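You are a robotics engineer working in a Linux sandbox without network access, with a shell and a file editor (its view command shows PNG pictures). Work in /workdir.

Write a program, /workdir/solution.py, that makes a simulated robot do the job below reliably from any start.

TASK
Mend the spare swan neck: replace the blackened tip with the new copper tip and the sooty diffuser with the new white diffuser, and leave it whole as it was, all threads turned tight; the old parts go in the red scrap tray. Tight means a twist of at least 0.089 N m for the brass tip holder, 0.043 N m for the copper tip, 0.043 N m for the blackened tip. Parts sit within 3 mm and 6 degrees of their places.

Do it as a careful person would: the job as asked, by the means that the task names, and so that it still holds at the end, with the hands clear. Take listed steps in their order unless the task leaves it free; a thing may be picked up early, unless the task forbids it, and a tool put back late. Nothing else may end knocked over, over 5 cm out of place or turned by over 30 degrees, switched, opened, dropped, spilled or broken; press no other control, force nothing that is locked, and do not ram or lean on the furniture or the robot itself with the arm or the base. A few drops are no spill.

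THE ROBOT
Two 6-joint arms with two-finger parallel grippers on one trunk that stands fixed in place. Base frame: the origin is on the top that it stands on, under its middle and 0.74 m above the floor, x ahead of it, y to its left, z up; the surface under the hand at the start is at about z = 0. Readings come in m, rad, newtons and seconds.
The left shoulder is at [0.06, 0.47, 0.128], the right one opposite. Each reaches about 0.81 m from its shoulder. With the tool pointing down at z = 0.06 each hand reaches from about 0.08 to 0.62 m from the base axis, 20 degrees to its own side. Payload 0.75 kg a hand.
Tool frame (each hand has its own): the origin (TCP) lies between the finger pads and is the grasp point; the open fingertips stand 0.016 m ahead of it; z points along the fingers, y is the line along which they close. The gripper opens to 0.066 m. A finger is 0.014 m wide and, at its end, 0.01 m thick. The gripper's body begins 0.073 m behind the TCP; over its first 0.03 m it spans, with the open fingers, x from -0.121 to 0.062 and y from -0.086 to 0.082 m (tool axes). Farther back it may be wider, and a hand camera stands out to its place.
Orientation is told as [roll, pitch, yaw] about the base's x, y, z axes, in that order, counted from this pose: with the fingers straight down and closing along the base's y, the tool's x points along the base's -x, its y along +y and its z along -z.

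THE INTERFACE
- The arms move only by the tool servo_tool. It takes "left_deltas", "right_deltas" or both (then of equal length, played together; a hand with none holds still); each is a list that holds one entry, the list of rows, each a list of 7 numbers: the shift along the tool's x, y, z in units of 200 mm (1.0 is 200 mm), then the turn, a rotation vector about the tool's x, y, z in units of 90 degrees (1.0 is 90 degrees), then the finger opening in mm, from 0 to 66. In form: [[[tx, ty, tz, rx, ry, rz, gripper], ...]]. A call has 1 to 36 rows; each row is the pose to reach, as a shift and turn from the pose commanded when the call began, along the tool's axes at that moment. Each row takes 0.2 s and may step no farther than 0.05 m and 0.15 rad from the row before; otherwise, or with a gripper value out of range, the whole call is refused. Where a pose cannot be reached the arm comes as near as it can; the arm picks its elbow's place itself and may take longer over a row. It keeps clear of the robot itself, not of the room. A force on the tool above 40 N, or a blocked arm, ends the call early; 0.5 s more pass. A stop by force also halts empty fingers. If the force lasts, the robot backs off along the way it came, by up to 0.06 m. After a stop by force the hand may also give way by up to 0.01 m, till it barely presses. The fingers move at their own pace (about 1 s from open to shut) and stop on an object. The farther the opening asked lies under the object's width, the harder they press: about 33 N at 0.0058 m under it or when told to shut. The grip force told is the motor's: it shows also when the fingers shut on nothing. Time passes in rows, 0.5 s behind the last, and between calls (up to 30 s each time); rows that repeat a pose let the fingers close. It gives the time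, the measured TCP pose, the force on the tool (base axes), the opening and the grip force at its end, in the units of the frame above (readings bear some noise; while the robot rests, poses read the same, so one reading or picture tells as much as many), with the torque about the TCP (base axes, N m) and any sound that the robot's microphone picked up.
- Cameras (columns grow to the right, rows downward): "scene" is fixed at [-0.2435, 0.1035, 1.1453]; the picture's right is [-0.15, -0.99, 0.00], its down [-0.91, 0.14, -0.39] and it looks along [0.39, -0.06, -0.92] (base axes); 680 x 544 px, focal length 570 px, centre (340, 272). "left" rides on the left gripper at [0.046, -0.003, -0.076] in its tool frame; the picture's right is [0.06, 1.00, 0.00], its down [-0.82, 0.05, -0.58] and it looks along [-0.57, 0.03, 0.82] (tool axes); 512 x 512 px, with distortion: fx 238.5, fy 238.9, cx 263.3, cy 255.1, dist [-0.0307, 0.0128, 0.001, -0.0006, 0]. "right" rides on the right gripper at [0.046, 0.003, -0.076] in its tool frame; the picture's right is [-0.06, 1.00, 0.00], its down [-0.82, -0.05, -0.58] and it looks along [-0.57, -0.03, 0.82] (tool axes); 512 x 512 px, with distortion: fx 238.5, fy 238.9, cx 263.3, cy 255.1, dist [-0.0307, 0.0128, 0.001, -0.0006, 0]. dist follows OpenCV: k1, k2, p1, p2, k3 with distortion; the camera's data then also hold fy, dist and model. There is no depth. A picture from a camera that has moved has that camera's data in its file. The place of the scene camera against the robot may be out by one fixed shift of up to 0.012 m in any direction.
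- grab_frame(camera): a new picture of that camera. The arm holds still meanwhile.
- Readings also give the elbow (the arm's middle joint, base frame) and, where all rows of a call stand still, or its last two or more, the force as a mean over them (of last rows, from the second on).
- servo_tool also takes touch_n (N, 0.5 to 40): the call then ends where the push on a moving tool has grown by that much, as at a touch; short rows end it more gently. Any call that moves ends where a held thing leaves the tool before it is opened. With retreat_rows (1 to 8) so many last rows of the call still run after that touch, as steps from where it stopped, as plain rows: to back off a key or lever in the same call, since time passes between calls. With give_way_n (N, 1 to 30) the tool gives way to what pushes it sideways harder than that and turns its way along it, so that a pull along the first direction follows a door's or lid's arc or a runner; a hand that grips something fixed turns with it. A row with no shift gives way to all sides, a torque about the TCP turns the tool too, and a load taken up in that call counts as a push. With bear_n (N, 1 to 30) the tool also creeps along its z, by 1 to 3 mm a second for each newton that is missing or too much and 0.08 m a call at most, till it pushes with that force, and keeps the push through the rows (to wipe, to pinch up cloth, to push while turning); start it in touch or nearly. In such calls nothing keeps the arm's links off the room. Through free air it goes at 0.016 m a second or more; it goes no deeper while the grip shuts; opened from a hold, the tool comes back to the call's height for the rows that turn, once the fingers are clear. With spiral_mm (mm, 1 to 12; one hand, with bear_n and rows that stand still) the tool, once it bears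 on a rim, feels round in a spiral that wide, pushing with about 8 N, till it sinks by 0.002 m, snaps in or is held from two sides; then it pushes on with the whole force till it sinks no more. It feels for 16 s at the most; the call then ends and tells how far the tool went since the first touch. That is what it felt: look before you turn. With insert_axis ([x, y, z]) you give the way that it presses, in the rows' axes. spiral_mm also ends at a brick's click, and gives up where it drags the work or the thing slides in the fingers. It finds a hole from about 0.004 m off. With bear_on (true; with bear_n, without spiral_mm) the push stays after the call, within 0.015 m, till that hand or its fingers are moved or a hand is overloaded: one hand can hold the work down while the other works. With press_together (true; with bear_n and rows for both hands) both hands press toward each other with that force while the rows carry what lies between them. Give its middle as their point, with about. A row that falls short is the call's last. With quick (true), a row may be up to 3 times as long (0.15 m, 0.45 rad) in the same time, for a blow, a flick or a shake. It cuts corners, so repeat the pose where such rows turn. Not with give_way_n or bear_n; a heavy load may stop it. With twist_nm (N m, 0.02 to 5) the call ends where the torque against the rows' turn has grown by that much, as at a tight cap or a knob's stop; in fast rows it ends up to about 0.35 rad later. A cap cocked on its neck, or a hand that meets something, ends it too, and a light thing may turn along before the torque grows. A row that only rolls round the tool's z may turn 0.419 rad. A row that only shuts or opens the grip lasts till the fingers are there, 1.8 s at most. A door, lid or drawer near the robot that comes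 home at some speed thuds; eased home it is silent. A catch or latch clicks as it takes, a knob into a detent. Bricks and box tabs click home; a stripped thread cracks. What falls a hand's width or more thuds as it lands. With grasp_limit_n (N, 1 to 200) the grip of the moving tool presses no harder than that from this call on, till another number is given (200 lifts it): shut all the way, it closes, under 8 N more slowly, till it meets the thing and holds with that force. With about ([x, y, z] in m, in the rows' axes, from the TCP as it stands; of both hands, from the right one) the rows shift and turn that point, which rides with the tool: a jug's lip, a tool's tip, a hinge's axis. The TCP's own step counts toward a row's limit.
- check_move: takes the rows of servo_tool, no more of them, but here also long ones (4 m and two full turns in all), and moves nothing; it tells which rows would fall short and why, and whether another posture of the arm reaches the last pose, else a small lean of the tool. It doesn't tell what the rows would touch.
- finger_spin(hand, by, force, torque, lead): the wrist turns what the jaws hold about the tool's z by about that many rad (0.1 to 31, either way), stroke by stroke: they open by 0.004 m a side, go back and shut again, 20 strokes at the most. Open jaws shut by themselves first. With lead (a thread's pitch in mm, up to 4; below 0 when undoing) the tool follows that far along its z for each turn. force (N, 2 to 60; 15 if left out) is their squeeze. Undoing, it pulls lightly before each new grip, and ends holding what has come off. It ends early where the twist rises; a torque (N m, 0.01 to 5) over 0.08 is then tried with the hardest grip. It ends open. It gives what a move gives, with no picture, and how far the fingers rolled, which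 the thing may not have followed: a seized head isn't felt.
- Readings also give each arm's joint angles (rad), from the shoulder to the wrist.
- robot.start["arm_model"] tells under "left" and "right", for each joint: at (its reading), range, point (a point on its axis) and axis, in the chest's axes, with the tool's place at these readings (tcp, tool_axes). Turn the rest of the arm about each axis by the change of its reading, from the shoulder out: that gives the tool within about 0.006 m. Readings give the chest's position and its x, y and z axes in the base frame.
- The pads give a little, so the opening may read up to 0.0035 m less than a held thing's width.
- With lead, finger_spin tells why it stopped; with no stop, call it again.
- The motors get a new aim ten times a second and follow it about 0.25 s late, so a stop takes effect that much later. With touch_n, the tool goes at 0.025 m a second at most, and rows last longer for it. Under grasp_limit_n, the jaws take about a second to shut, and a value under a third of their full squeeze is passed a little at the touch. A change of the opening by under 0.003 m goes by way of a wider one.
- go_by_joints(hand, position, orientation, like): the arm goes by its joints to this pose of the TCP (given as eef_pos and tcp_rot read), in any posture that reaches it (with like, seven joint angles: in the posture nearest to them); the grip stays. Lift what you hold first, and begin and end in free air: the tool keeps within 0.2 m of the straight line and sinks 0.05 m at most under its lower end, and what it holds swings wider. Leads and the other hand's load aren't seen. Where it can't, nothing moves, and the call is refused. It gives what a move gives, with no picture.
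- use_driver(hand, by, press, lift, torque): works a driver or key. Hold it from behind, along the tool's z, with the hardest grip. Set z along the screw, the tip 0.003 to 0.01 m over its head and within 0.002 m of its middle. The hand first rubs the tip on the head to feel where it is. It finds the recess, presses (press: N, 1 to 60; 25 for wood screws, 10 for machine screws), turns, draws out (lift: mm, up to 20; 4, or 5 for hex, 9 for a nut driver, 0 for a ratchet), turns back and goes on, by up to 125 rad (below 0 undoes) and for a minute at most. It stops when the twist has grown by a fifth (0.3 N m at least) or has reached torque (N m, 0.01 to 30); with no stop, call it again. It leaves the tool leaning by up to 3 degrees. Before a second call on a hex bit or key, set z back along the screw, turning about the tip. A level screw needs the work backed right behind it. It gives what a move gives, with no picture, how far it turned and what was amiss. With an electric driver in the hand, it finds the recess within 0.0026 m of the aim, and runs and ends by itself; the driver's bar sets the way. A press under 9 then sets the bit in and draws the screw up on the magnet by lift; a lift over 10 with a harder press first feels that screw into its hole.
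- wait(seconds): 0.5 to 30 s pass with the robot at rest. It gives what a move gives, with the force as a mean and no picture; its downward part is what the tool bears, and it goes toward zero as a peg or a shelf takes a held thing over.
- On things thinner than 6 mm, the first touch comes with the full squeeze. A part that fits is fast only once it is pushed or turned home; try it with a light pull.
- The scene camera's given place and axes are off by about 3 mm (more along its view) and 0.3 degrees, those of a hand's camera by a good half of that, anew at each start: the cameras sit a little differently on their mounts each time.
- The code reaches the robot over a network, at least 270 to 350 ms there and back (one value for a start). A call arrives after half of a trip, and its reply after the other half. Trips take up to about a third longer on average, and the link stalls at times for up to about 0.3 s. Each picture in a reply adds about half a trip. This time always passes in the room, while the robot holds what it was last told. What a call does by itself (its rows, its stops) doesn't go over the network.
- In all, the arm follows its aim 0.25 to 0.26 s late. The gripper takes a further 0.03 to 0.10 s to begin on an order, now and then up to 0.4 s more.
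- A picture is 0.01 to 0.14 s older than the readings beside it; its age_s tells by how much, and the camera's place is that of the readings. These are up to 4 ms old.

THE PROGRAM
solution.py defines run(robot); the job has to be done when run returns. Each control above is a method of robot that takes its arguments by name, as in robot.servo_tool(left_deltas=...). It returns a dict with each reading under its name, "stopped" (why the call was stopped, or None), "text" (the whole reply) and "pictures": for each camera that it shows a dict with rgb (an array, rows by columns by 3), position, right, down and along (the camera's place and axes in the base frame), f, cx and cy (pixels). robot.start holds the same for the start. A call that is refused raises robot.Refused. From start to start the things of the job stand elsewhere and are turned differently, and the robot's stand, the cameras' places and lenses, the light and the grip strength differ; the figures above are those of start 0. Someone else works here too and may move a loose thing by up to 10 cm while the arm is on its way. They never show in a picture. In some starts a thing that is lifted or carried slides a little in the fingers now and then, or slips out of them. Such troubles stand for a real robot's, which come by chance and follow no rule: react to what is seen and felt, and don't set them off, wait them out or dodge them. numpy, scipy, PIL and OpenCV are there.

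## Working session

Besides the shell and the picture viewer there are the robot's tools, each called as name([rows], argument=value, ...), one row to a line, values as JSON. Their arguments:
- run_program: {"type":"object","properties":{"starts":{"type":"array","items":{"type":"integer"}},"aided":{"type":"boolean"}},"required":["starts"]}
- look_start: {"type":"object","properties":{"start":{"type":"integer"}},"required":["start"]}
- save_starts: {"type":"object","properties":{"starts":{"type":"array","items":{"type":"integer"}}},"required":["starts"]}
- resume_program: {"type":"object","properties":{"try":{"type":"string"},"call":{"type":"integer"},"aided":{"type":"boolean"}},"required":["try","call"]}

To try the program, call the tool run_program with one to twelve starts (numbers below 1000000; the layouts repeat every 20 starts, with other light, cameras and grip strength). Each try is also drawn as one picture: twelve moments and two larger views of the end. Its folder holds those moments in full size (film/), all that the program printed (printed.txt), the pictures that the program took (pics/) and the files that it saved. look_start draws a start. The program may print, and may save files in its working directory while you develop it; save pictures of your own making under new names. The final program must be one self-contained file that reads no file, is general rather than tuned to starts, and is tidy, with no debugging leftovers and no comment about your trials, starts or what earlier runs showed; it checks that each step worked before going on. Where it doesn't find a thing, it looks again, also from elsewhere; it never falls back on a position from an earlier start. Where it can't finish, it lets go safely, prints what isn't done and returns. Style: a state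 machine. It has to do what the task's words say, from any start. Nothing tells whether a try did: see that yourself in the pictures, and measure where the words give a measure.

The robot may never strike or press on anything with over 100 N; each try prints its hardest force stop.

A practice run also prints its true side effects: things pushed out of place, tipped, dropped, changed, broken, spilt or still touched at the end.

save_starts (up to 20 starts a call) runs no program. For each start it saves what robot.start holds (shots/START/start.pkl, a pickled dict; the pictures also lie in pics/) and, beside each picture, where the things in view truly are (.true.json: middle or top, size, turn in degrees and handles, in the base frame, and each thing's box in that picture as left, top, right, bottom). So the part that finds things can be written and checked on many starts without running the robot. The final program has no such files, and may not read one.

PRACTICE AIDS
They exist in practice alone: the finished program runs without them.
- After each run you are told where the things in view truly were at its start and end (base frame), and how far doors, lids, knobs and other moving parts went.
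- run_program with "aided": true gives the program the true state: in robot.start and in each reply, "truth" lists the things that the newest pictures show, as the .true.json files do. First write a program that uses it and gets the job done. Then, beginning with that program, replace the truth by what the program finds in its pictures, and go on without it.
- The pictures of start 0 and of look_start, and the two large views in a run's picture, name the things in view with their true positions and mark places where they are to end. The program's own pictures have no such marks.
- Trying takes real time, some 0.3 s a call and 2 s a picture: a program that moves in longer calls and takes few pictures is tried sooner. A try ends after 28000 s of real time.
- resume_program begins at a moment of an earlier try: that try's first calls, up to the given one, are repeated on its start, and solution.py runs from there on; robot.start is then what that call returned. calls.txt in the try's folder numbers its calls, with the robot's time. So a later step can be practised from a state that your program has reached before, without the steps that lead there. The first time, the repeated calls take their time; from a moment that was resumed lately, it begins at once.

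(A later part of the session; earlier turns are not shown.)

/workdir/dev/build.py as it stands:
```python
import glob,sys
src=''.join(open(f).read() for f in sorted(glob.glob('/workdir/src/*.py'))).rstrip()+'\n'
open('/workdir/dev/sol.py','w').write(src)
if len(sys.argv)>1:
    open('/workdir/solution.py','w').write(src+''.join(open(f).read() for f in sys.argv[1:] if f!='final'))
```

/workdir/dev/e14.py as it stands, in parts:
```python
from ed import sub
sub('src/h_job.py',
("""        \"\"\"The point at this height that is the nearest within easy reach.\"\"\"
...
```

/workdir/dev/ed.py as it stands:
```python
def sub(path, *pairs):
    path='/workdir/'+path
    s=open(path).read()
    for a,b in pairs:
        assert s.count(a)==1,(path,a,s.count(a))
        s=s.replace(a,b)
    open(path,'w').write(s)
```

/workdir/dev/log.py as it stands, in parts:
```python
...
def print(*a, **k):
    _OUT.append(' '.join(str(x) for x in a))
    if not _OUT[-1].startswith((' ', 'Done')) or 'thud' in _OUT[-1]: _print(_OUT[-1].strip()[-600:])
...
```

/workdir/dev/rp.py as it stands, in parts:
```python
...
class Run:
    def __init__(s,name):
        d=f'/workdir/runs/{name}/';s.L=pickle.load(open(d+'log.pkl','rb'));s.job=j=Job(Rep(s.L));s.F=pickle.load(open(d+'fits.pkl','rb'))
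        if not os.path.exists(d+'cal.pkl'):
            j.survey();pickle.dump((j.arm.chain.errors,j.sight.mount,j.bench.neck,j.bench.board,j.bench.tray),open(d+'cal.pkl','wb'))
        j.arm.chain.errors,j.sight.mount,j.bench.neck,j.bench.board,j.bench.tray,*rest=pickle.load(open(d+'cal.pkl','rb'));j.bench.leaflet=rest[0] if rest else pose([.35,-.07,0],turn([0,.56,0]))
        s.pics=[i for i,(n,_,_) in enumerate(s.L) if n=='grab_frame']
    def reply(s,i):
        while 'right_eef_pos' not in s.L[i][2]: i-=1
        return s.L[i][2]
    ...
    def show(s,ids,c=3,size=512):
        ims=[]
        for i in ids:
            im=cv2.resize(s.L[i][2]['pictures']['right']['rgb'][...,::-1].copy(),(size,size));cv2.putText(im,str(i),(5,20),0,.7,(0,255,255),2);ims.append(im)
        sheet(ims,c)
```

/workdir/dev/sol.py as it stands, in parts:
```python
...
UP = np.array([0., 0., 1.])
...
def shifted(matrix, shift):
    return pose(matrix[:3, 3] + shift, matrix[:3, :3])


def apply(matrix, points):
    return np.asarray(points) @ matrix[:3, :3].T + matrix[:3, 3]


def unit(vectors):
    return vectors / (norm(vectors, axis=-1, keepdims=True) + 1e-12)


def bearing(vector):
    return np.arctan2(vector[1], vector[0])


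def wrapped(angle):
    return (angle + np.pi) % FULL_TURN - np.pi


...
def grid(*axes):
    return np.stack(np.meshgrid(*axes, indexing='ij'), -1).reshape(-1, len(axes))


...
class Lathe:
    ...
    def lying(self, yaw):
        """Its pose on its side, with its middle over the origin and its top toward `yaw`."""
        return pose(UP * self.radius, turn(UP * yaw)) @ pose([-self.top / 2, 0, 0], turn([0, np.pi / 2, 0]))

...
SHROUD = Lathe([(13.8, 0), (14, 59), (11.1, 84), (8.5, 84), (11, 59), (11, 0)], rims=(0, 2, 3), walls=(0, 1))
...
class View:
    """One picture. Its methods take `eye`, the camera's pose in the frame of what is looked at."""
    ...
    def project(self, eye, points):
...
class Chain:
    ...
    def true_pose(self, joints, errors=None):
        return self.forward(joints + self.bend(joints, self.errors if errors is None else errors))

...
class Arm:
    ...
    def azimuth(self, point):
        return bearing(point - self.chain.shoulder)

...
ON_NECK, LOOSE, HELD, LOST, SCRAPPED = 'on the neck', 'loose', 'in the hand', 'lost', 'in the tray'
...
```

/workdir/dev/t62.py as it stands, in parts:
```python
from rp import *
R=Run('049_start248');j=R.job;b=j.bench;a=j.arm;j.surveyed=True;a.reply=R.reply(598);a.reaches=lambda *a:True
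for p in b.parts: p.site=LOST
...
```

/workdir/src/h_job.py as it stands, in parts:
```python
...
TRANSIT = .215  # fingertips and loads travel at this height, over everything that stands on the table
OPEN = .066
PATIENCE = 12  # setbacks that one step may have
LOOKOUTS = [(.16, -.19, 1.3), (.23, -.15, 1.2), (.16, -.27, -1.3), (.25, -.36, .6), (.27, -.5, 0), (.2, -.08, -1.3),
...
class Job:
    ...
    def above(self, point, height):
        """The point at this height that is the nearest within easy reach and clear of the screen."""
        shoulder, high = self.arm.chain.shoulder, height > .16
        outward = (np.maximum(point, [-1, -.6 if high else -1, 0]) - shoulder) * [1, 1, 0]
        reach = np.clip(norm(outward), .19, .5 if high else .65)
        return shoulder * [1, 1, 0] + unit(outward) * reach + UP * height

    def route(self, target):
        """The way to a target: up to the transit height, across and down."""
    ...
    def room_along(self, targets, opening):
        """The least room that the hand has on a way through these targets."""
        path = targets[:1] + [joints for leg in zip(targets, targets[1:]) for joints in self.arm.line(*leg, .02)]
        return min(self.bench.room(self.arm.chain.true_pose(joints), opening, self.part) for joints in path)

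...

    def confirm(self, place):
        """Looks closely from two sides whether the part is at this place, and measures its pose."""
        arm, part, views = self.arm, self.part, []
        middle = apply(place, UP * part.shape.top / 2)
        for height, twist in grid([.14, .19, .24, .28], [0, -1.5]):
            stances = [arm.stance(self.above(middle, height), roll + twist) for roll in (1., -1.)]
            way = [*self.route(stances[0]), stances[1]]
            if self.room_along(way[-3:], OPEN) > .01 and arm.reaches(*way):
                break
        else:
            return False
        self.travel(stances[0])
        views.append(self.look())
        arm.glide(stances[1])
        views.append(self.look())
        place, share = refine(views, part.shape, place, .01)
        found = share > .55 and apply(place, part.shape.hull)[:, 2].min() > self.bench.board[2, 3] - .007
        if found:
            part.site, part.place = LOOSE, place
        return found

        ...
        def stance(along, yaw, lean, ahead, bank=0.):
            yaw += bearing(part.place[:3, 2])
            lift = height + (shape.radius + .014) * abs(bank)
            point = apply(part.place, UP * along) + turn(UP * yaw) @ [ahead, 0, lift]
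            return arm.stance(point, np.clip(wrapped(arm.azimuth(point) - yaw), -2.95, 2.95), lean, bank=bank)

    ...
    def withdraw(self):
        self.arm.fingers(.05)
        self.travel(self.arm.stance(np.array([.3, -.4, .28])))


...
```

```bash
cd /workdir/dev; cat > e15.py <<'E'
from ed import sub
sub('src/h_job.py',
('''        arm, part, views = self.arm, self.part, []
        middle = apply(place, UP * part.shape.top / 2)
        for height, twist in grid([.14, .19, .24, .28], [0, -1.5]):
            stances = [arm.stance(self.above(middle, height), roll + twist) for roll in (1., -1.)]
            way = [*self.route(stances[0]), stances[1]]
''','''        arm, part, views = self.arm, self.part, []
        for stances in self.outlooks(apply(place, UP * part.shape.top / 2)):
            way = [*self.route(stances[0]), stances[1]]
'''),
('''    def confirm(self, place):
''','''    def outlooks(self, point):
        """Pairs of stances that look at a point from two sides: from over it, or else from farther inward."""
        arm, inward = self.arm, unit((HOME - point) * [1, 1, 0])
        for back, height, twist in grid([0, .07, .14], [.14, .19, .24, .28], [0, -1.5]):
            spot = self.above(point + back * inward, height)
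            roll = wrapped(arm.azimuth(spot) - bearing(point - spot)) + twist / 3 if back else twist
            yield [arm.stance(spot, np.clip(roll, -1.9, 1.9) + side) for side in (1., -1.)]

    def confirm(self, place):
'''),
('''OPEN = .066
''','''HOME = np.array([.3, -.4, .28])  # the hand is clear of everything here
OPEN = .066
'''),
('self.arm.stance(np.array([.3, -.4, .28]))','self.arm.stance(HOME)'))
E
python3 e15.py; python3 build.py
cat > t63.py <<'E'
from rp import *
R=Run('049_start248');j=R.job;b=j.bench;a=j.arm;j.surveyed=True;a.reply=R.reply(598);a.reaches=lambda *a:True
for p in b.parts: p.site=LOST
j.part=b.shroud;j.goal=j.mount
pic=[o for n,k,o in R.log if n=='grab_frame'][-1]['pictures']['right']
v=View(pic,a.joints,.05)
for c,yaw in (([.207,-.667],3.14),([.15,-.69],0),([.3,-.69],.7),([.45,-.68],0),([.52,-.5],0),([.56,-.4],1.5),([.58,-.6],1.5),([.1,-.65],.3),([.02,-.62],.3),([.18,-.45],1.5),([.17,-.53],1.),([.0,-.3],1.),([.0,-.1],1.),([.05,.1],1.),([.2,.2],1.),([.55,-.3],1.)):
    P=shifted(SHROUD.lying(yaw),np.r_[c,b.board[2,3]]);mid=apply(P,UP*.042)
    for k,st in enumerate(j.outlooks(mid)):
        way=[*j.route(st[0]),st[1]]
        if j.room_along(way[-3:],OPEN)>.01:
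            print(c,k,a.chain.true_pose(st[0])[:3,3].round(2),[round(s[5],1) for s in st],[v.project(a.chain.true_pose(s)@j.sight.mount,mid).round() for s in st]);break
    else: print(c,'none')
E
cat rp.py | head -30; python3 t63.py
```

```text
from vis import *
import pickle,os,time,sys
np.set_printoptions(precision=2,suppress=True,linewidth=220)
LAY=pickle.load(open('/workdir/dev/layouts.pkl','rb'))
class Rep:
    Refused=KeyError
    def __init__(s,L): s.L=L;s.i=0;s.start=L[0][2]
    def __getattr__(s,n):
        def f(**kw):
            s.i+=1;assert s.L[s.i][0]==n,(s.i,n,s.L[s.i][0]);return s.L[s.i][2]
        return f
class Run:
    def __init__(s,name):
        d=f'/workdir/runs/{name}/';s.L=pickle.load(open(d+'log.pkl','rb'));s.job=j=Job(Rep(s.L));s.F=pickle.load(open(d+'fits.pkl','rb'))
        if not os.path.exists(d+'cal.pkl'):
            j.survey();pickle.dump((j.arm.chain.errors,j.sight.mount,j.bench.neck,j.bench.board,j.bench.tray),open(d+'cal.pkl','wb'))
        j.arm.chain.errors,j.sight.mount,j.bench.neck,j.bench.board,j.bench.tray,*rest=pickle.load(open(d+'cal.pkl','rb'));j.bench.leaflet=rest[0] if rest else pose([.35,-.07,0],turn([0,.56,0]))
        s.pics=[i for i,(n,_,_) in enumerate(s.L) if n=='grab_frame']
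    def reply(s,i):
        while 'right_eef_pos' not in s.L[i][2]: i-=1
        return s.L[i][2]
    def view(s,i):
        j=s.job;j.arm.reply=s.reply(i);j.robot.i=i-1;v=j.sight.look();v.n=i;return v
    def truth(s,i):
        T={}
        for n,kw,o in s.L[:i+1]:
            for t in o.get('truth',[]): T[t['name']]=t
        return T
    def show(s,ids,c=3,size=512):
        ims=[]Traceback (most recent call last):
  File "/workdir/dev/t63.py", line 5, in <module>
    pic=[o for n,k,o in R.log if n=='grab_frame'][-1]['pictures']['right']
                        ^^^^^
AttributeError: 'Run' object has no attribute 'log'
```

```bash
cd /workdir/dev; sed -i 's/R\.log/R.L/' t63.py; python3 t63.py
```

```text
[0.207, -0.667] 3 [ 0.21 -0.6   0.19] [np.float64(-0.5), np.float64(-2.5)] [array([199., 164.]), array([273.,  58.])]
[0.15, -0.69] 16 [ 0.22 -0.57  0.14] [np.float64(2.6), np.float64(0.6)] [array([386., 231.]), array([149., 243.])]
[0.3, -0.69] 3 [ 0.3  -0.6   0.19] [np.float64(-0.5), np.float64(-2.5)] [array([171., 150.]), array([303.,  30.])]
[0.45, -0.68] 1 [ 0.45 -0.68  0.14] [np.float64(-0.5), np.float64(-2.5)] [array([261., 156.]), array([261., 156.])]
[0.52, -0.5] 8 [ 0.46 -0.47  0.14] [np.float64(1.4), np.float64(-0.6)] [array([330., 197.]), array([199., 204.])]
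[0.56, -0.4] 16 [ 0.42 -0.4   0.14] [np.float64(1.2), np.float64(-0.8)] [array([386., 231.]), array([149., 243.])]
[0.58, -0.6] none
[0.1, -0.65] 16 [ 0.23 -0.56  0.14] [np.float64(2.9), np.float64(0.9)] [array([381., 250.]), array([125., 236.])]
[0.02, -0.62] none
[0.18, -0.45] 0 [ 0.25 -0.44  0.14] [np.float64(1.0), np.float64(-1.0)] [array([180., 109.]), array([338.,  98.])]
[0.17, -0.53] 0 [ 0.23 -0.56  0.14] [np.float64(1.0), np.float64(-1.0)] [array([185., 111.]), array([334., 102.])]
[0.0, -0.3] 0 [-0.   -0.29  0.14] [np.float64(1.0), np.float64(-1.0)] [array([251., 150.]), array([272., 149.])]
[0.0, -0.1] 0 [-0.   -0.1   0.14] [np.float64(1.0), np.float64(-1.0)] [array([261., 156.]), array([261., 156.])]
[0.05, 0.1] 0 [0.05 0.1  0.14] [np.float64(1.0), np.float64(-1.0)] [array([266., 159.]), array([258., 160.])]
[0.2, 0.2] 0 [0.18 0.08 0.11] [np.float64(1.0), np.float64(-1.0)] [array([383., 236.]), array([152., 248.])]
[0.55, -0.3] 18 [ 0.42 -0.35  0.19] [np.float64(1.0), np.float64(-1.0)] [array([367., 209.]), array([165., 220.])]
```

```bash
cd /workdir; python3 dev/build.py dev/log.py; awk 'length>120' src/*.py; python3 -c "import ast;ast.parse(open('solution.py').read())"; df -h /workdir | tail -1; du -sh runs
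```

```text
/dev/vda        252G  5.7G   76G   7% /
3.5G	runs
```

run_program(starts=[269,290,311,332,353,374,395,416,437,458,479,500])

```text
start 269: the program ran to its end; ended at 1150 s after 531 calls; force stops 0; side effects: none; picture: runs/050_start269/film.png
truly, at the start (base frame, m): swan neck holder middle [0.174, -0.059, 0.075], turned -112.0 degrees; white diffuser middle [0.167, -0.218, 0.028], turned -91.0 degrees; copper tip middle [0.088, -0.199, 0.015], turned 81.0 degrees; nickel gas shroud middle [0.164, -0.084, 0.154], turned -112.0 degrees; red scrap tray top [0.112, 0.154, 0.004], turned -112.0 degrees; spares board middle [0.166, -0.246, 0.013], turned -91.0 degrees; neck leaflet middle [0.448, -0.074, 0.133], turned -81.0 degrees
truly, at the end (base frame, m): swan neck holder middle [0.174, -0.059, 0.075], turned -112.0 degrees; nickel gas shroud middle [0.164, -0.084, 0.154], turned -112.0 degrees; blackened tip middle [0.118, 0.164, 0.009], turned -5.0 degrees; sooty diffuser middle [0.103, 0.141, 0.012], turned -102.0 degrees; red scrap tray top [0.112, 0.156, 0.004], turned -112.0 degrees; spares board middle [0.166, -0.246, 0.013], turned -91.0 degrees; neck leaflet middle [0.448, -0.074, 0.133], turned -81.0 degrees
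cpu 60 calls 532 pics 89

start 290: the program ran to its end; ended at 1459 s after 675 calls; force stops 0; side effects: none; picture: runs/050_start290/film.png
truly, at the start (base frame, m): swan neck holder middle [0.209, -0.039, 0.075], turned -86.0 degrees; white diffuser middle [0.112, -0.216, 0.028], turned -86.0 degrees; copper tip middle [0.071, -0.27, 0.015], turned 80.0 degrees; nickel gas shroud middle [0.211, -0.066, 0.154], turned -86.0 degrees; blackened tip middle [0.211, -0.066, 0.179], turned -86.0 degrees; red scrap tray top [0.105, 0.138, 0.004], turned -103.0 degrees; spares board middle [0.114, -0.244, 0.013], turned -86.0 degrees; neck leaflet middle [0.433, -0.071, 0.133], turned -97.0 degrees
truly, at the end (base frame, m): swan neck holder middle [0.209, -0.039, 0.075], turned -86.0 degrees; copper tip middle [0.211, -0.066, 0.179], turned -152.0 degrees; nickel gas shroud middle [0.211, -0.066, 0.154], turned -95.0 degrees; blackened tip middle [0.11, 0.149, 0.009], turned -6.0 degrees; sooty diffuser middle [0.101, 0.123, 0.012], turned -71.0 degrees; red scrap tray top [0.105, 0.14, 0.004], turned -103.0 degrees; spares board middle [0.114, -0.244, 0.013], turned -85.0 degrees; neck leaflet middle [0.433, -0.071, 0.133], turned -97.0 degrees
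[551] heard: thud
mount: the part has slipped out of the fingers
cpu 106 calls 676 pics 113

start 311: the program ran to its end; ended at 1163 s after 538 calls; force stops 0; side effects: none; picture: runs/050_start311/film.png
truly, at the start (base frame, m): swan neck holder middle [0.259, -0.042, 0.075], turned -88.0 degrees; white diffuser middle [0.183, -0.225, 0.028], turned -121.0 degrees; copper tip middle [0.123, -0.095, 0.015], turned 23.0 degrees; nickel gas shroud middle [0.26, -0.069, 0.154], turned -88.0 degrees; blackened tip middle [0.26, -0.069, 0.179], turned -88.0 degrees; red scrap tray top [0.163, 0.144, 0.004], turned -90.0 degrees; neck leaflet middle [0.446, -0.051, 0.133], turned -86.0 degrees; spares board middle [0.169, -0.249, 0.013], turned -121.0 degrees
truly, at the end (base frame, m): swan neck holder middle [0.26, -0.043, 0.075], turned -88.0 degrees; copper tip middle [0.26, -0.069, 0.179], turned 169.0 degrees; nickel gas shroud middle [0.261, -0.069, 0.154], turned -89.0 degrees; blackened tip middle [0.162, 0.153, 0.009], turned -10.0 degrees; sooty diffuser middle [0.161, 0.128, 0.012], turned -75.0 degrees; red scrap tray top [0.164, 0.147, 0.004], turned -90.0 degrees; spares board middle [0.169, -0.249, 0.013], turned -121.0 degrees; neck leaflet middle [0.446, -0.051, 0.133], turned -86.0 degrees
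cpu 61 calls 539 pics 89

start 332: the program ran to its end; ended at 1135 s after 534 calls; force stops 0; side effects: none; picture: runs/050_start332/film.png
truly, at the start (base frame, m): swan neck holder middle [0.24, -0.063, 0.075], turned -109.0 degrees; white diffuser middle [0.127, -0.223, 0.028], turned -86.0 degrees; copper tip middle [0.114, -0.117, 0.015], turned -30.0 degrees; nickel gas shroud middle [0.231, -0.088, 0.154], turned -109.0 degrees; blackened tip middle [0.231, -0.088, 0.179], turned -109.0 degrees; red scrap tray top [0.107, 0.136, 0.004], turned -91.0 degrees; neck leaflet middle [0.458, -0.093, 0.133], turned -93.0 degrees; spares board middle [0.128, -0.251, 0.013], turned -86.0 degrees
truly, at the end (base frame, m): swan neck holder middle [0.24, -0.063, 0.075], turned -109.0 degrees; copper tip middle [0.231, -0.088, 0.179], turned 90.0 degrees; nickel gas shroud middle [0.231, -0.088, 0.154], turned -109.0 degrees; blackened tip middle [0.107, 0.147, 0.009], turned -6.0 degrees; sooty diffuser middle [0.107, 0.121, 0.012], turned -87.0 degrees; red scrap tray top [0.107, 0.139, 0.004], turned -91.0 degrees; spares board middle [0.128, -0.251, 0.013], turned -86.0 degrees; neck leaflet middle [0.458, -0.093, 0.133], turned -93.0 degrees
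cpu 61 calls 535 pics 89

start 353: the program ran to its end; ended at 1246 s after 553 calls; force stops 0; side effects: none; picture: runs/050_start353/film.png
truly, at the start (base frame, m): swan neck holder middle [0.216, -0.061, 0.075], turned -39.0 degrees; white diffuser middle [0.106, -0.212, 0.028], turned -88.0 degrees; copper tip middle [0.203, -0.233, 0.015], turned -65.0 degrees; nickel gas shroud middle [0.237, -0.077, 0.154], turned -39.0 degrees; blackened tip middle [0.237, -0.077, 0.179], turned -39.0 degrees; red scrap tray top [0.109, 0.137, 0.004], turned -80.0 degrees; spares board middle [0.107, -0.24, 0.013], turned -88.0 degrees; neck leaflet middle [0.483, -0.058, 0.133], turned -87.0 degrees
truly, at the end (base frame, m): swan neck holder middle [0.216, -0.062, 0.075], turned -39.0 degrees; copper tip middle [0.237, -0.078, 0.179], turned 90.0 degrees; nickel gas shroud middle [0.237, -0.079, 0.154], turned -39.0 degrees; blackened tip middle [0.103, 0.143, 0.009], turned -5.0 degrees; sooty diffuser middle [0.113, 0.116, 0.012], turned -20.0 degrees; red scrap tray top [0.109, 0.138, 0.004], turned -80.0 degrees; spares board middle [0.107, -0.24, 0.013], turned -88.0 degrees; neck leaflet middle [0.483, -0.058, 0.133], turned -87.0 degrees
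lift: the part has slipped out of the fingers
cpu 69 calls 554 pics 95

start 374: the program ran to its end; ended at 1252 s after 560 calls; force stops 0; side effects: none; picture: runs/050_start374/film.png
truly, at the start (base frame, m): swan neck holder middle [0.158, -0.079, 0.075], turned -65.0 degrees; white diffuser middle [0.101, -0.259, 0.028], turned -68.0 degrees; copper tip middle [0.021, -0.265, 0.015], turned -54.0 degrees; nickel gas shroud middle [0.169, -0.104, 0.154], turned -65.0 degrees; red scrap tray top [0.119, 0.102, 0.004], turned -94.0 degrees; neck leaflet middle [0.398, -0.083, 0.133], turned -93.0 degrees; spares board middle [0.112, -0.284, 0.013], turned -68.0 degrees
truly, at the end (base frame, m): swan neck holder middle [0.158, -0.079, 0.075], turned -65.0 degrees; nickel gas shroud middle [0.169, -0.103, 0.154], turned -62.0 degrees; blackened tip middle [0.118, 0.112, 0.009], turned -7.0 degrees; sooty diffuser middle [0.118, 0.086, 0.012], turned -53.0 degrees; red scrap tray top [0.119, 0.103, 0.004], turned -94.0 degrees; spares board middle [0.112, -0.284, 0.013], turned -68.0 degrees; neck leaflet middle [0.398, -0.083, 0.133], turned -93.0 degrees
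[394] heard: thud
mount: the part has slipped out of the fingers
cpu 75 calls 561 pics 96

start 395: the program ran to its end; ended at 1252 s after 576 calls; force stops 0; side effects: none; picture: runs/050_start395/film.png
truly, at the start (base frame, m): swan neck holder middle [0.186, -0.061, 0.075], turned -33.0 degrees; white diffuser middle [0.141, -0.213, 0.028], turned -82.0 degrees; copper tip middle [0.085, -0.346, 0.015], turned 11.0 degrees; nickel gas shroud middle [0.208, -0.076, 0.154], turned -33.0 degrees; red scrap tray top [0.169, 0.146, 0.004], turned -97.0 degrees; spares board middle [0.145, -0.24, 0.013], turned -82.0 degrees; neck leaflet middle [0.421, -0.053, 0.133], turned -91.0 degrees
truly, at the end (base frame, m): swan neck holder middle [0.186, -0.062, 0.075], turned -34.0 degrees; nickel gas shroud middle [0.208, -0.076, 0.154], turned -34.0 degrees; blackened tip middle [0.172, 0.159, 0.009], turned -12.0 degrees; sooty diffuser middle [0.168, 0.128, 0.012], turned -23.0 degrees; red scrap tray top [0.17, 0.15, 0.004], turned -97.0 degrees; spares board middle [0.145, -0.24, 0.013], turned -82.0 degrees; neck leaflet middle [0.421, -0.053, 0.133], turned -91.0 degrees
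cpu 77 calls 577 pics 95

start 416: the program ran to its end; ended at 1173 s after 552 calls; force stops 0; side effects: none; picture: runs/050_start416/film.png
truly, at the start (base frame, m): swan neck holder middle [0.192, -0.062, 0.075], turned -99.0 degrees; white diffuser middle [0.121, -0.214, 0.028], turned -108.0 degrees; copper tip middle [0.156, -0.348, 0.015], turned -123.0 degrees; nickel gas shroud middle [0.188, -0.088, 0.154], turned -99.0 degrees; red scrap tray top [0.146, 0.14, 0.004], turned -101.0 degrees; spares board middle [0.112, -0.241, 0.013], turned -108.0 degrees; neck leaflet middle [0.426, -0.045, 0.133], turned -81.0 degrees
truly, at the end (base frame, m): swan neck holder middle [0.192, -0.062, 0.075], turned -99.0 degrees; nickel gas shroud middle [0.188, -0.088, 0.154], turned -97.0 degrees; blackened tip middle [0.148, 0.153, 0.009], turned -9.0 degrees; sooty diffuser middle [0.143, 0.126, 0.012], turned -86.0 degrees; red scrap tray top [0.147, 0.144, 0.004], turned -101.0 degrees; spares board middle [0.112, -0.241, 0.013], turned -108.0 degrees; neck leaflet middle [0.426, -0.045, 0.133], turned -81.0 degrees
cpu 61 calls 553 pics 89

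start 437: the program ran to its end; ended at 1178 s after 548 calls; force stops 0; side effects: none; picture: runs/050_start437/film.png
truly, at the start (base frame, m): swan neck holder middle [0.203, -0.057, 0.075], turned -40.0 degrees; white diffuser middle [0.104, -0.238, 0.028], turned -89.0 degrees; copper tip middle [0.207, -0.204, 0.015], turned 79.0 degrees; nickel gas shroud middle [0.223, -0.074, 0.154], turned -40.0 degrees; red scrap tray top [0.168, 0.143, 0.004], turned -87.0 degrees; spares board middle [0.105, -0.266, 0.013], turned -89.0 degrees; neck leaflet middle [0.449, -0.04, 0.133], turned -81.0 degrees
truly, at the end (base frame, m): swan neck holder middle [0.203, -0.057, 0.075], turned -40.0 degrees; nickel gas shroud middle [0.223, -0.074, 0.154], turned -38.0 degrees; blackened tip middle [0.165, 0.155, 0.009], turned -12.0 degrees; sooty diffuser middle [0.17, 0.127, 0.012], turned -27.0 degrees; red scrap tray top [0.169, 0.147, 0.004], turned -87.0 degrees; spares board middle [0.105, -0.266, 0.013], turned -89.0 degrees; neck leaflet middle [0.449, -0.04, 0.133], turned -81.0 degrees
cpu 61 calls 549 pics 89

start 458: the program ran to its end; ended at 1423 s after 657 calls; force stops 0; side effects: none; picture: runs/050_start458/film.png
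truly, at the start (base frame, m): swan neck holder middle [0.205, -0.035, 0.075], turned -63.0 degrees; white diffuser middle [0.158, -0.252, 0.028], turned -61.0 degrees; copper tip middle [0.061, -0.223, 0.015], turned -167.0 degrees; nickel gas shroud middle [0.217, -0.058, 0.154], turned -63.0 degrees; blackened tip middle [0.217, -0.058, 0.179], turned -63.0 degrees; red scrap tray top [0.166, 0.154, 0.004], turned -91.0 degrees; spares board middle [0.171, -0.277, 0.013], turned -61.0 degrees; neck leaflet middle [0.462, -0.069, 0.133], turned -90.0 degrees
truly, at the end (base frame, m): swan neck holder middle [0.205, -0.035, 0.075], turned -63.0 degrees; nickel gas shroud middle [0.218, -0.058, 0.154], turned -84.0 degrees; blackened tip middle [0.163, 0.164, 0.009], turned -13.0 degrees; sooty diffuser middle [0.166, 0.137, 0.012], turned -53.0 degrees; red scrap tray top [0.166, 0.157, 0.004], turned -91.0 degrees; spares board middle [0.171, -0.277, 0.013], turned -61.0 degrees; neck leaflet middle [0.462, -0.069, 0.133], turned -90.0 degrees
mount: the part has slipped out of the fingers
cpu 93 calls 658 pics 107

start 479: the program ran to its end; ended at 1261 s after 580 calls; force stops 0; side effects: none; picture: runs/050_start479/film.png
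truly, at the start (base frame, m): swan neck holder middle [0.192, -0.068, 0.075], turned -113.0 degrees; white diffuser middle [0.091, -0.254, 0.028], turned -69.0 degrees; copper tip middle [0.07, -0.324, 0.029], turned -24.0 degrees; nickel gas shroud middle [0.181, -0.093, 0.154], turned -113.0 degrees; red scrap tray top [0.165, 0.156, 0.004], turned -118.0 degrees; spares board middle [0.101, -0.28, 0.013], turned -69.0 degrees; neck leaflet middle [0.463, -0.086, 0.133], turned -100.0 degrees
truly, at the end (base frame, m): swan neck holder middle [0.192, -0.068, 0.075], turned -113.0 degrees; nickel gas shroud middle [0.181, -0.093, 0.154], turned -113.0 degrees; blackened tip middle [0.171, 0.165, 0.009], turned -12.0 degrees; sooty diffuser middle [0.157, 0.144, 0.012], turned -103.0 degrees; red scrap tray top [0.165, 0.159, 0.004], turned -118.0 degrees; spares board middle [0.101, -0.28, 0.013], turned -69.0 degrees; neck leaflet middle [0.463, -0.086, 0.133], turned -100.0 degrees
cpu 73 calls 581 pics 95

start 500: the program ran to its end; ended at 1195 s after 561 calls; force stops 0; side effects: none; picture: runs/050_start500/film.png
truly, at the start (base frame, m): swan neck holder middle [0.193, -0.061, 0.075], turned -75.0 degrees; white diffuser middle [0.162, -0.232, 0.028], turned -92.0 degrees; copper tip middle [0.055, -0.324, 0.015], turned 25.0 degrees; nickel gas shroud middle [0.2, -0.087, 0.154], turned -75.0 degrees; blackened tip middle [0.2, -0.087, 0.179], turned -75.0 degrees; red scrap tray top [0.135, 0.139, 0.004], turned -98.0 degrees; spares board middle [0.162, -0.26, 0.013], turned -92.0 degrees; neck leaflet middle [0.44, -0.066, 0.133], turned -90.0 degrees
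truly, at the end (base frame, m): swan neck holder middle [0.193, -0.061, 0.075], turned -75.0 degrees; copper tip middle [0.2, -0.087, 0.179], turned 153.0 degrees; nickel gas shroud middle [0.2, -0.087, 0.154], turned -74.0 degrees; blackened tip middle [0.136, 0.149, 0.009], turned -9.0 degrees; sooty diffuser middle [0.133, 0.122, 0.012], turned -51.0 degrees; red scrap tray top [0.136, 0.142, 0.004], turned -98.0 degrees; spares board middle [0.162, -0.26, 0.013], turned -92.0 degrees; neck leaflet middle [0.44, -0.066, 0.133], turned -90.0 degrees
cpu 63 calls 562 pics 89
```

```bash
cd /workdir/runs; for d in 050_*; do echo "== $d $(grep -c '^Done' $d/detail.txt)"; grep -E 'tighten True|tighten False' $d/detail.txt | awk '{n=NF; printf "   %s ..%s %s %s %s\n",$2,$(n-3),$(n-2),$(n-1),$n}' | tr '\n' ' '; echo; grep -E '^[a-zA-Z_]+:' $d/detail.txt | grep -v Done; done
```

```text
== 050_start269 9
   True ..21 14 27 17    False ..5 2 -1 1    True ..13 24 15 26    False ..2 3 6 0    True ..7 10 19 11 
== 050_start290 10
   True ..19 11 23 19    False ..3 0 2 2    True ..10 24 15 30    False ..1 0 1 4    True ..13 7 16 8 
mount: the part has slipped out of the fingers
== 050_start311 9
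   True ..24 15 29 19    False ..6 1 2 2    True ..8 23 14 25    False ..0 1 1 2    True ..8 11 6 17 
== 050_start332 9
   True ..15 27 16 31    False ..3 -2 0 2    True ..21 13 25 16    False ..-1 0 1 2    True ..16 7 9 9 
== 050_start353 9
   True ..20 13 24 20    False ..3 5 3 0    True ..14 22 16 28    False ..5 5 0 1    True ..6 6 7 14 
lift: the part has slipped out of the fingers
== 050_start374 9
   True ..24 13 29 19    False ..2 0 -1 3    True ..17 9 20 17    False ..4 6 1 2    True ..7 14 8 17 
mount: the part has slipped out of the fingers
== 050_start395 9
   True ..20 11 22 19    False ..5 5 4 2    True ..21 10 24 20    False ..3 2 1 -1    True ..8 9 10 13 
== 050_start416 9
   True ..26 12 30 18    False ..5 2 3 -1    True ..20 9 23 17    False ..2 2 1 5    True ..8 13 7 13 
== 050_start437 9
   True ..23 16 31 18    False ..5 3 -1 -1    True ..21 16 26 16    False ..1 7 3 2    True ..7 10 15 11 
== 050_start458 9
   True ..17 12 18 17    False ..3 2 2 4    True ..12 26 15 29    False ..False -2 1 3    True ..10 7 10 13 
mount: the part has slipped out of the fingers
== 050_start479 10
   True ..26 14 29 23    False ..0 3 2 5    True ..10 22 15 29    False ..2 4 2 4    True ..7 12 10 17 
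== 050_start500 9
   True ..27 16 29 20    False ..-1 3 1 4    True ..22 15 28 17    False ..0 3 3 1    True ..10 13 6 15 
```

```bash
cd /workdir/runs; cat 050_start458/detail.txt | tail -75 | cut -c1-220
```

```text
    track_neck [435] at [214.7 -53.2  -2.5] moved [0.2 0.6 0. ] tilt [-0. -0.] share 0.82
    settle 9
    tighten False -2 1 3
    track_neck [452] at [214.9 -53.4  -2.5] moved [0.2 0.1 0. ] tilt [-0. -0.] share 0.77
    tighten True 3 0 2 3 2 -1 4 1 0 5 3 1 0 2 -1 4 -2 1 1 0 0 -1 2 2 -2 5 8 7 6 9 13 5 10 7 10 13
  [496] t=1047 -> check  tool [213.9 -53.1 187.8] w 0.0285 
    shows_on_neck [504] at [213.9 -53.2 160.4] moved [-0.8 -0.9 -3.1] tilt [-0. -0.] share 0.73
  [504] t=1062 -> next_step  tool [214.2 -53.1 223.4] w 0.0285 
Done: screw the copper tip in
    refine [512] at [ 271.  -418.9   -1.8] moved [ 0.3  0.2 -1.3] axis [ -0.4  -0.4 100. ] share 0.75
  [512] t=1082 -> grip_loose  tool [ 269.9 -420.2  139. ] w 0.0505 
    grip 1 [0.24, -0.27, 2.5, -0.04, 0.93, 0.02] z [-0.0, -0.0, -1.0] room 38.5
    grip_loose [518] at [ 271.4 -418.9   -1.8] moved [ 0.3 -0.2  0. ] tilt [-0.2 -0.2] share 0.74
  [523] t=1106 -> lift  tool [ 271.2 -419.3   51.8] w 0.0264 
    look [526] at [ 270.2 -419.6   24.8] moved [-0.  -0.   1.3] tilt [0.7 0.5] share 0.68
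  [526] t=1111 -> deliver  tool [ 270.9 -419.2   77.1] w 0.0264 
mount: the part has slipped out of the fingers
  [530] t=1120 -> find  tool [ 272.6 -419.6  280.9] w 0.0393 
    shows_on_neck [535] at [213.7 -53.3 104.2] moved [ -1.7   0.  -21.3] tilt [2.6 5.7] share 0.40
    shows_on_neck [535] at [213.6 -53.2 104.2] moved [ -0.8  -0.  -21.3] tilt [3.8 2.7] share 0.37
    shows_on_neck [535] at [213.6 -53.  104.5] moved [  0.    0.  -21.1] tilt [ 4.2 -1.8] share 0.40
    shows_on_neck [535] at [213.9 -53.2 104.8] moved [ -1.7  -0.8 -20.6] tilt [-1.2  3.7] share 0.35
    shows_on_neck [535] at [213.9 -53.1 107.1] moved [ -0.7  -0.8 -18.4] tilt [ 1.2 -1.1] share 0.37
    shows_on_neck [535] at [213.8 -53.  105.6] moved [  0.1  -0.8 -19.9] tilt [ 1.4 -3.4] share 0.39
    shows_on_neck [535] at [214.  -53.1 107.4] moved [ -1.6  -1.6 -17.9] tilt [-4.3  1. ] share 0.39
    shows_on_neck [535] at [214.2 -53.2 109. ] moved [ -0.5  -1.4 -16.5] tilt [-3.  -1.9] share 0.36
    shows_on_neck [535] at [214.  -52.7 103. ] moved [  0.1  -1.6 -22.4] tilt [-1.6 -4.9] share 0.41
    candidates [537] [([268.0, -421.0, 11.0], [-1.0, -0.2, 0.0])]
    refine [543] at [ 267.6 -420.    13.1] moved [-0.1  0.5  1.8] axis [-98.  -19.7  -0.2] share 0.85
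  [543] t=1162 -> grip_loose  tool [ 244.9 -423.7  140.4] w 0.0499 
    grip 1 [0.25, -0.32, 2.7, -0.04, 0.78, 0.07] z [-0.0, -0.0, -1.0] room 3.3
    grip_loose [549] at [ 267.7 -420.8   13.1] moved [-0.   0.7  0. ] tilt [-56.2 -11.3] share 0.84
  [555] t=1192 -> lift  tool [ 227.4 -428.8   16.9] w 0.0262 
    look [558] at [ 268.  -420.5   36.4] moved [ 0.1 -0.  -0.6] tilt [-56.  -11.8] share 0.72
  [558] t=1197 -> deliver  tool [ 227.3 -429.    42. ] w 0.0262 
    look [562] at [ 400.1 -665.1   27.8] moved [-0.1 -0.  -0.1] tilt [14.4 55.5] share 0.69
    set_down [16.7, 16.8, 16.6, 16.6, 16.5, 16.9, 16.8, 16.5, 16.4] [-6.8, 2.1, 14.5]
  [574] t=1230 -> find  tool [ 410.1 -626.3   59.6] w 0.0459 
    refine [582] at [ 399.4 -667.1   14.6] moved [-0.3  0.1 -0.8] axis [25.  96.8 -0.8] share 0.85
  [582] t=1245 -> grip_loose  tool [ 411.2 -626.9  141.8] w 0.0500 
    grip 1 [0.0, 0.48, 1.95, -0.98, 1.24, 2.42] z [-0.2, -0.76, -0.62] room 5.1
    grip_loose [588] at [ 398.6 -668.1   14.6] moved [-0.  -0.5 -1.2] tilt [14.3 55.5] share 0.74
  [594] t=1281 -> lift  tool [ 410.2 -622.6   17.8] w 0.0266 
    look [597] at [ 403.9 -634.7   37. ] moved [ 0.2 -0.  -1.5] tilt [15.  55.3] share 0.94
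  [597] t=1286 -> deliver  tool [ 416.6 -588.    40.3] w 0.0266 
    look [601] at [ 270.  -420.5   17.3] moved [0.1 0.  0.2] tilt [0.2 0. ] share 0.83
    set_down [51.5, 51.6, 50.7, 48.8, 48.7, 48.7] [-2.5, -0.3, 13.6]
    park [611] at [ 268.  -419.9    0.1] moved [-1.4  0.5 -0. ] tilt [ 0. -0.] share 0.74
  [611] t=1317 -> find  tool [ 324.8 -407.4  114.2] w 0.0466 
    refine [619] at [ 268.9 -420.    -1.7] moved [ 0.8 -0.1 -1.8] axis [  0.1  -0.  100. ] share 0.79
  [619] t=1334 -> grip_loose  tool [ 268.9 -420.   141.2] w 0.0505 
    grip 1 [0.23, -0.28, 2.5, -0.04, 0.93, -0.28] z [-0.0, -0.0, -1.0] room 38.6
    grip_loose [625] at [ 269.3 -420.    -1.7] moved [ 0.4 -0.1  0. ] tilt [ 0. -0.] share 0.76
  [628] t=1353 -> lift  tool [ 268.3 -420.1   52.2] w 0.0270 
    look [631] at [ 267.4 -419.3   24.4] moved [-0.1 -0.   1.4] tilt [1.2 0.3] share 0.77
  [631] t=1358 -> deliver  tool [ 267.7 -419.4   76.9] w 0.0270 
    look [634] at [216.1 -52.6 213.4] moved [-0.2 -0.   0.1] tilt [0.6 0.1] share 0.87
    look [640] at [214.1 -53.8 200.4] moved [ 0.1 -0.  -0. ] tilt [0.1 0. ] share 0.93
    track_neck [640] at [214.3 -53.1  -2.5] moved [-1.3  0.8 -0. ] tilt [-0. -0.] share 0.75
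    settle 6
    lower left -3.2 calls 1 [False]
      [648] heard: snap
  [650] t=1401 -> check  tool [214.6 -53.5 163. ] w 0.0466 
    shows_on_neck [655] at [214.9 -53.3 106.2] moved [  0.    0.1 -19.4] tilt [-0.3  2. ] share 0.66
    shows_on_neck [655] at [214.7 -53.2 109.6] moved [  0.8  -0.2 -15.9] tilt [0.5 1. ] share 0.80
    shows_on_neck [655] at [214.1 -52.7 106.3] moved [  1.   -0.4 -19.2] tilt [1.7 0.3] share 0.65
    shows_on_neck [655] at [215.  -53.3 106.2] moved [  0.   -0.8 -19.4] tilt [-0.4  1.9] share 0.68
    shows_on_neck [655] at [214.9 -53.1 109.6] moved [  0.8  -0.7 -15.9] tilt [0.3 0.9] share 0.80
    shows_on_neck [655] at [214.6 -52.5 106.5] moved [  1.1  -0.7 -18.9] tilt [ 1.8 -1.6] share 0.46
    shows_on_neck [655] at [215.8 -53.1 108.7] moved [  0.4  -0.8 -16.8] tilt [-2.1  0.8] share 0.42
    shows_on_neck [655] at [216.7 -52.4 109.7] moved [  1.    0.4 -15.8] tilt [-1.1  0.2] share 0.60
    shows_on_neck [655] at [216.8 -49.6 107.3] moved [ -0.5   1.7 -18.3] tilt [-1.2 -2.9] share 0.34
  [655] t=1413 -> next_step  tool [215.3 -53.3 253.1] w 0.0466 
Done: push the shroud on
cpu 93 calls 658 pics 107
```

```bash
cd /workdir/runs; for d in 050_start395 050_start353 050_start374 050_start290 050_start479; do echo "== $d"; grep -nE -B2 -A4 'candidates|^[a-z_]+:' $d/detail.txt | grep -v shows_on_neck | cut -c1-170 | tail -n +8 | head -50; done
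```

```text
== 050_start395
== 050_start353
--
91-    grip_loose [270] at [ 259.7 -530.2   -1.7] moved [ 0.9 -0.6  0. ] tilt [-0.1  0.1] share 0.99
92-  [275] t=656 -> lift  tool [ 259.9 -530.4   21.9] w 0.0137 
93:lift: the part has slipped out of the fingers
94-  [281] t=670 -> find  tool [ 261.3 -530.7  149.9] w 0.0260 
96:    candidates [295] [([257.0, -528.0, -4.0], [-0.0, -0.0, 1.0])]
97-    refine [300] at [ 257.  -529.2   -2.1] moved [ 0.2 -0.7  2.1] axis [  0.  -0. 100.] share 0.88
98-  [300] t=724 -> grip_loose  tool [ 256.9 -528.6  140.1] w 0.0500 
99-    grip 1 [-0.29, -0.21, 2.58, -0.08, 0.77, 0.78] z [-0.0, 0.0, -1.0] room 9.7
100-    grip_loose [306] at [ 257.3 -530.1   -2.1] moved [ 0.3 -0.9  0. ] tilt [ 0. -0.] share 0.92
== 050_start374
--
121-  [393] t=887 -> deliver  tool [  16.5 -264.8   49.4] w 0.0086 
122-      [394] heard: thud
123:mount: the part has slipped out of the fingers
124-  [397] t=896 -> find  tool [  16.7 -264.2  258.8] w 0.0208 
126:    candidates [408] [([19.0, -264.0, -3.0], [-0.0, -0.0, 1.0])]
127-    refine [413] at [  18.9 -264.4   -3.2] moved [ 0.1 -0.7 -0.6] axis [ -2.6   0.3 100. ] share 0.95
128-  [413] t=937 -> grip_loose  tool [  19.3 -262.8  140.2] w 0.0499 
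129-    grip 1 [1.77, -0.22, 2.57, 0.06, 0.73, 0.89] z [0.0, -0.0, -1.0] room 6.2
130-    grip_loose [419] at [  19.  -264.6   -3.2] moved [ 0.1 -0.2 -0. ] tilt [-1.5  0.2] share 0.89
== 050_start290
--
160-  [549] t=1163 -> deliver  tool [ 258.4 -530.5   78.3] w 0.0267 
161-      [551] heard: thud
162:mount: the part has slipped out of the fingers
163-  [554] t=1175 -> find  tool [ 210.2 -152.7  282.4] w 0.0389 
--
173:    candidates [561] [([188.0, -310.0, 12.0], [-0.6, -0.8, 0.0]), ([188.0, -310.0, 12.0], [-0.6, -0.8, 0.0]), ([188.0, -310.0, 11.0], [-0.6, -0.8, 0.0])]
174-    refine [567] at [ 187.2 -310.3   11.6] moved [-0.9  0.2  0.1] axis [-60.2 -79.8   0.9] share 0.96
175-  [567] t=1213 -> grip_loose  tool [ 180.8 -322.9  140.2] w 0.0500 
176-    grip 2 [0.89, -0.36, 2.73, -0.06, 0.75, -0.04] z [-0.0, -0.0, -1.0] room 2.2
177-    grip_loose [574] at [ 187.6 -310.1   11.6] moved [-0.   0.3 -0.4] tilt [-34.5 -45.7] share 0.72
== 050_start479
```

View /workdir/runs/050_start290/film.png

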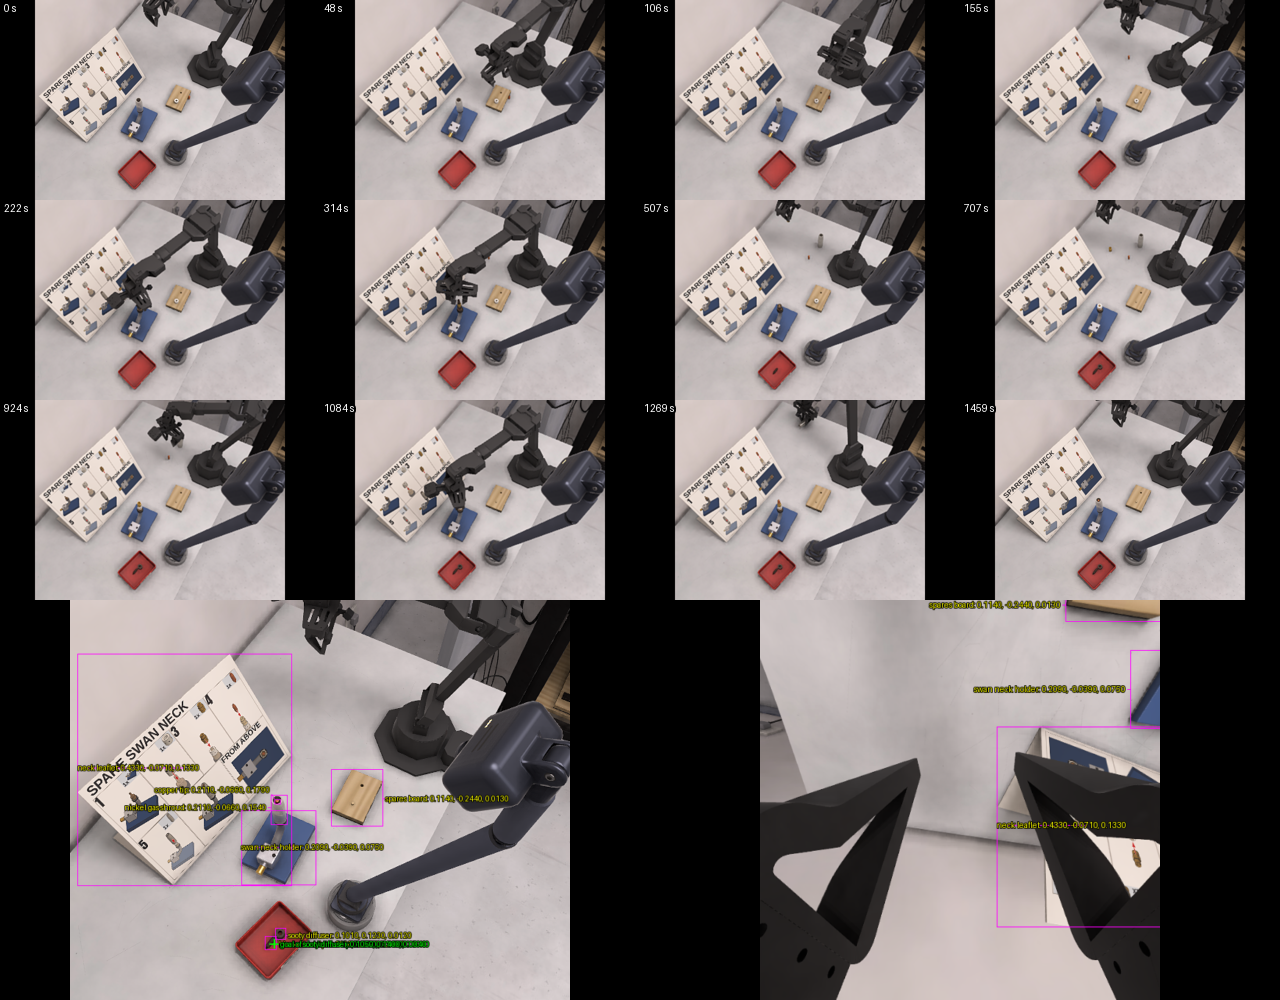

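```bash
cd /workdir/runs; ls 050_start269; for d in 049_* 050_*; do echo "$d $(grep -E 'candidates' $d/detail.txt | grep -v '\[\]' | head -2 | sed -E 's/.*\] \[\(\[([^]]*)\].*/[\1]/' | tr '\n' ' ') | $(grep -E '^    grip_loose' $d/detail.txt | sed -E 's/.* at (\[[^]]*\]).*/\1/' | head -4| tr -s ' ' | tr '\n' ' ')"; done
```

```text
cal.pkl
calls.txt
detail.txt
film
film.png
fits.pkl
fits0.png
fits1.png
fits2.png
fits3.png
log.pkl
pics
printed.txt
snap.pkl
solution.py
049_start104 [140.0, -195.0, 16.0] [34.0, -259.0, -4.0]  | [ 139.2 -193.8 14.4] [ 260.4 -529.6 -3.7] [ 33.4 -258.1 -2.8] [ 273.3 -418.9 -5.2] 
049_start121 [148.0, -249.0, 17.0] [59.0, -344.0, -3.0]  | [ 148.5 -248.2 17.1] [ 260.5 -530.7 -4.3] [ 59.8 -342.8 -2.7] [ 259.1 -529.8 -3.1] 
049_start142 [167.0, -225.0, 17.0] [86.0, -197.0, -3.0]  | [ 167.4 -225.6 16.6] [ 260. -530.2 -1.8] [ 86.3 -198. -2.5] [ 270.6 -419.5 -1.7] 
049_start163 [102.0, -233.0, 17.0] [123.0, -367.0, -3.0]  | [ 102.3 -233.1 16.3] [ 261.3 -529.5 -1.4] [ 123.1 -366.2 -1.3] [ 259.7 -529.8 -2.4] 
049_start185 [145.0, -218.0, 16.0] [131.0, -137.0, -4.0]  | [ 145.7 -217.5 16.1] [ 261. -530.6 -3.6] [ 131.2 -138.6 -3.1] [ 270.7 -419.4 -3.5] 
049_start206 [144.0, -249.0, 19.0] [226.0, -337.0, -0.0]  | [ 144.4 -247.7 18.5] [ 381.2 -420.8 -1.1] [ 226.6 -336.1 0.7] [ 260.4 -529.7 -0.8] 
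049_start227 [134.0, -230.0, 18.0] [210.0, -194.0, -2.0]  | [ 134.9 -230.2 17.8] [ 260.5 -530.2 -2.2] [ 211. -193.7 -0.8] [ 269.5 -419.8 -1.6] 
049_start248 [150.0, -186.0, 18.0] [46.0, -329.0, -2.0]  | [ 150.8 -186.3 16.9] [ 260.4 -530.8 -0.4] [ 47.4 -329.2 -1.1] [ 268.7 -419.6 -0.6] 
050_start269 [168.0, -222.0, 17.0] [88.0, -201.0, -3.0]  | [ 167.4 -222. 16.6] [ 260.5 -529.7 -4.3] [ 88.6 -200.9 -2.5] [ 271.3 -420.3 -4.1] 
050_start290 [106.0, -211.0, 17.0] [65.0, -267.0, -3.0]  | [ 65.9 -267.1 -2.1] [ 106.2 -209.9 15.4] [ 380.5 -420.2 -1.9] [ 267.9 -421.9 -1.3] 
050_start311 [177.0, -224.0, 17.0] [117.0, -94.0, -3.0]  | [ 177.5 -223.5 15.9] [ 259.4 -530.5 -3. ] [117.3 -94. -3.3] [ 269.3 -420. -3. ] 
050_start332 [118.0, -217.0, 18.0] [103.0, -111.0, -2.0]  | [ 118.4 -216.6 16.6] [ 259.4 -529.7 -0.6] [ 104. -111.4 -2.4] [ 269.3 -419.9 -1.1] 
050_start353 [97.0, -206.0, 16.0] [195.0, -225.0, -5.0]  | [ 97.9 -205.5 15.7] [ 259.7 -530.2 -1.7] [ 257.3 -530.1 -2.1] [ 196.2 -225. -3.3] 
050_start374 [97.0, -260.0, 17.0] [17.0, -265.0, -2.0]  | [ 96.6 -259.6 16.1] [ 260.2 -530.5 -3.2] [ 16.2 -264.6 -2.6] [ 19. -264.6 -3.2] 
050_start395 [139.0, -210.0, 17.0] [83.0, -344.0, -3.0]  | [ 138.7 -209.9 16.5] [ 260.4 -529.5 -2.3] [ 82.8 -344. -2.4] [ 259.2 -530. -1.8] 
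050_start416 [119.0, -214.0, 18.0] [154.0, -349.0, -2.0]  | [ 119.8 -213.1 17. ] [ 259.6 -530.4 -1.3] [ 154.8 -348.6 0.1] [ 270.9 -420.5 -1.4] 
050_start437 [113.0, -237.0, 17.0] [217.0, -203.0, -3.0]  | [ 113.7 -236.6 16.8] [ 259.9 -530.5 -4.6] [ 216.7 -203.7 -1.9] [ 268.8 -421.1 -3. ] 
050_start458 [157.0, -248.0, 17.0] [60.0, -220.0, -3.0]  | [ 158.2 -247.6 16.3] [ 259.7 -530. -1.5] [ 60.6 -220.6 -2.5] [ 271.4 -418.9 -1.8] 
050_start479 [96.0, -254.0, 17.0] [69.0, -328.0, -3.0]  | [ 74.9 -323.3 10.9] [ 95.9 -253.4 17.2] [ 379.4 -420.7 -1.8] [ 270.1 -420.2 -0.6] 
050_start500 [158.0, -223.0, 17.0] [52.0, -318.0, -3.0]  | [ 158.4 -222.3 16.6] [ 259.5 -530.3 -2.4] [ 52.2 -317.6 -1.1] [ 272.2 -419.2 -3.1] 
```

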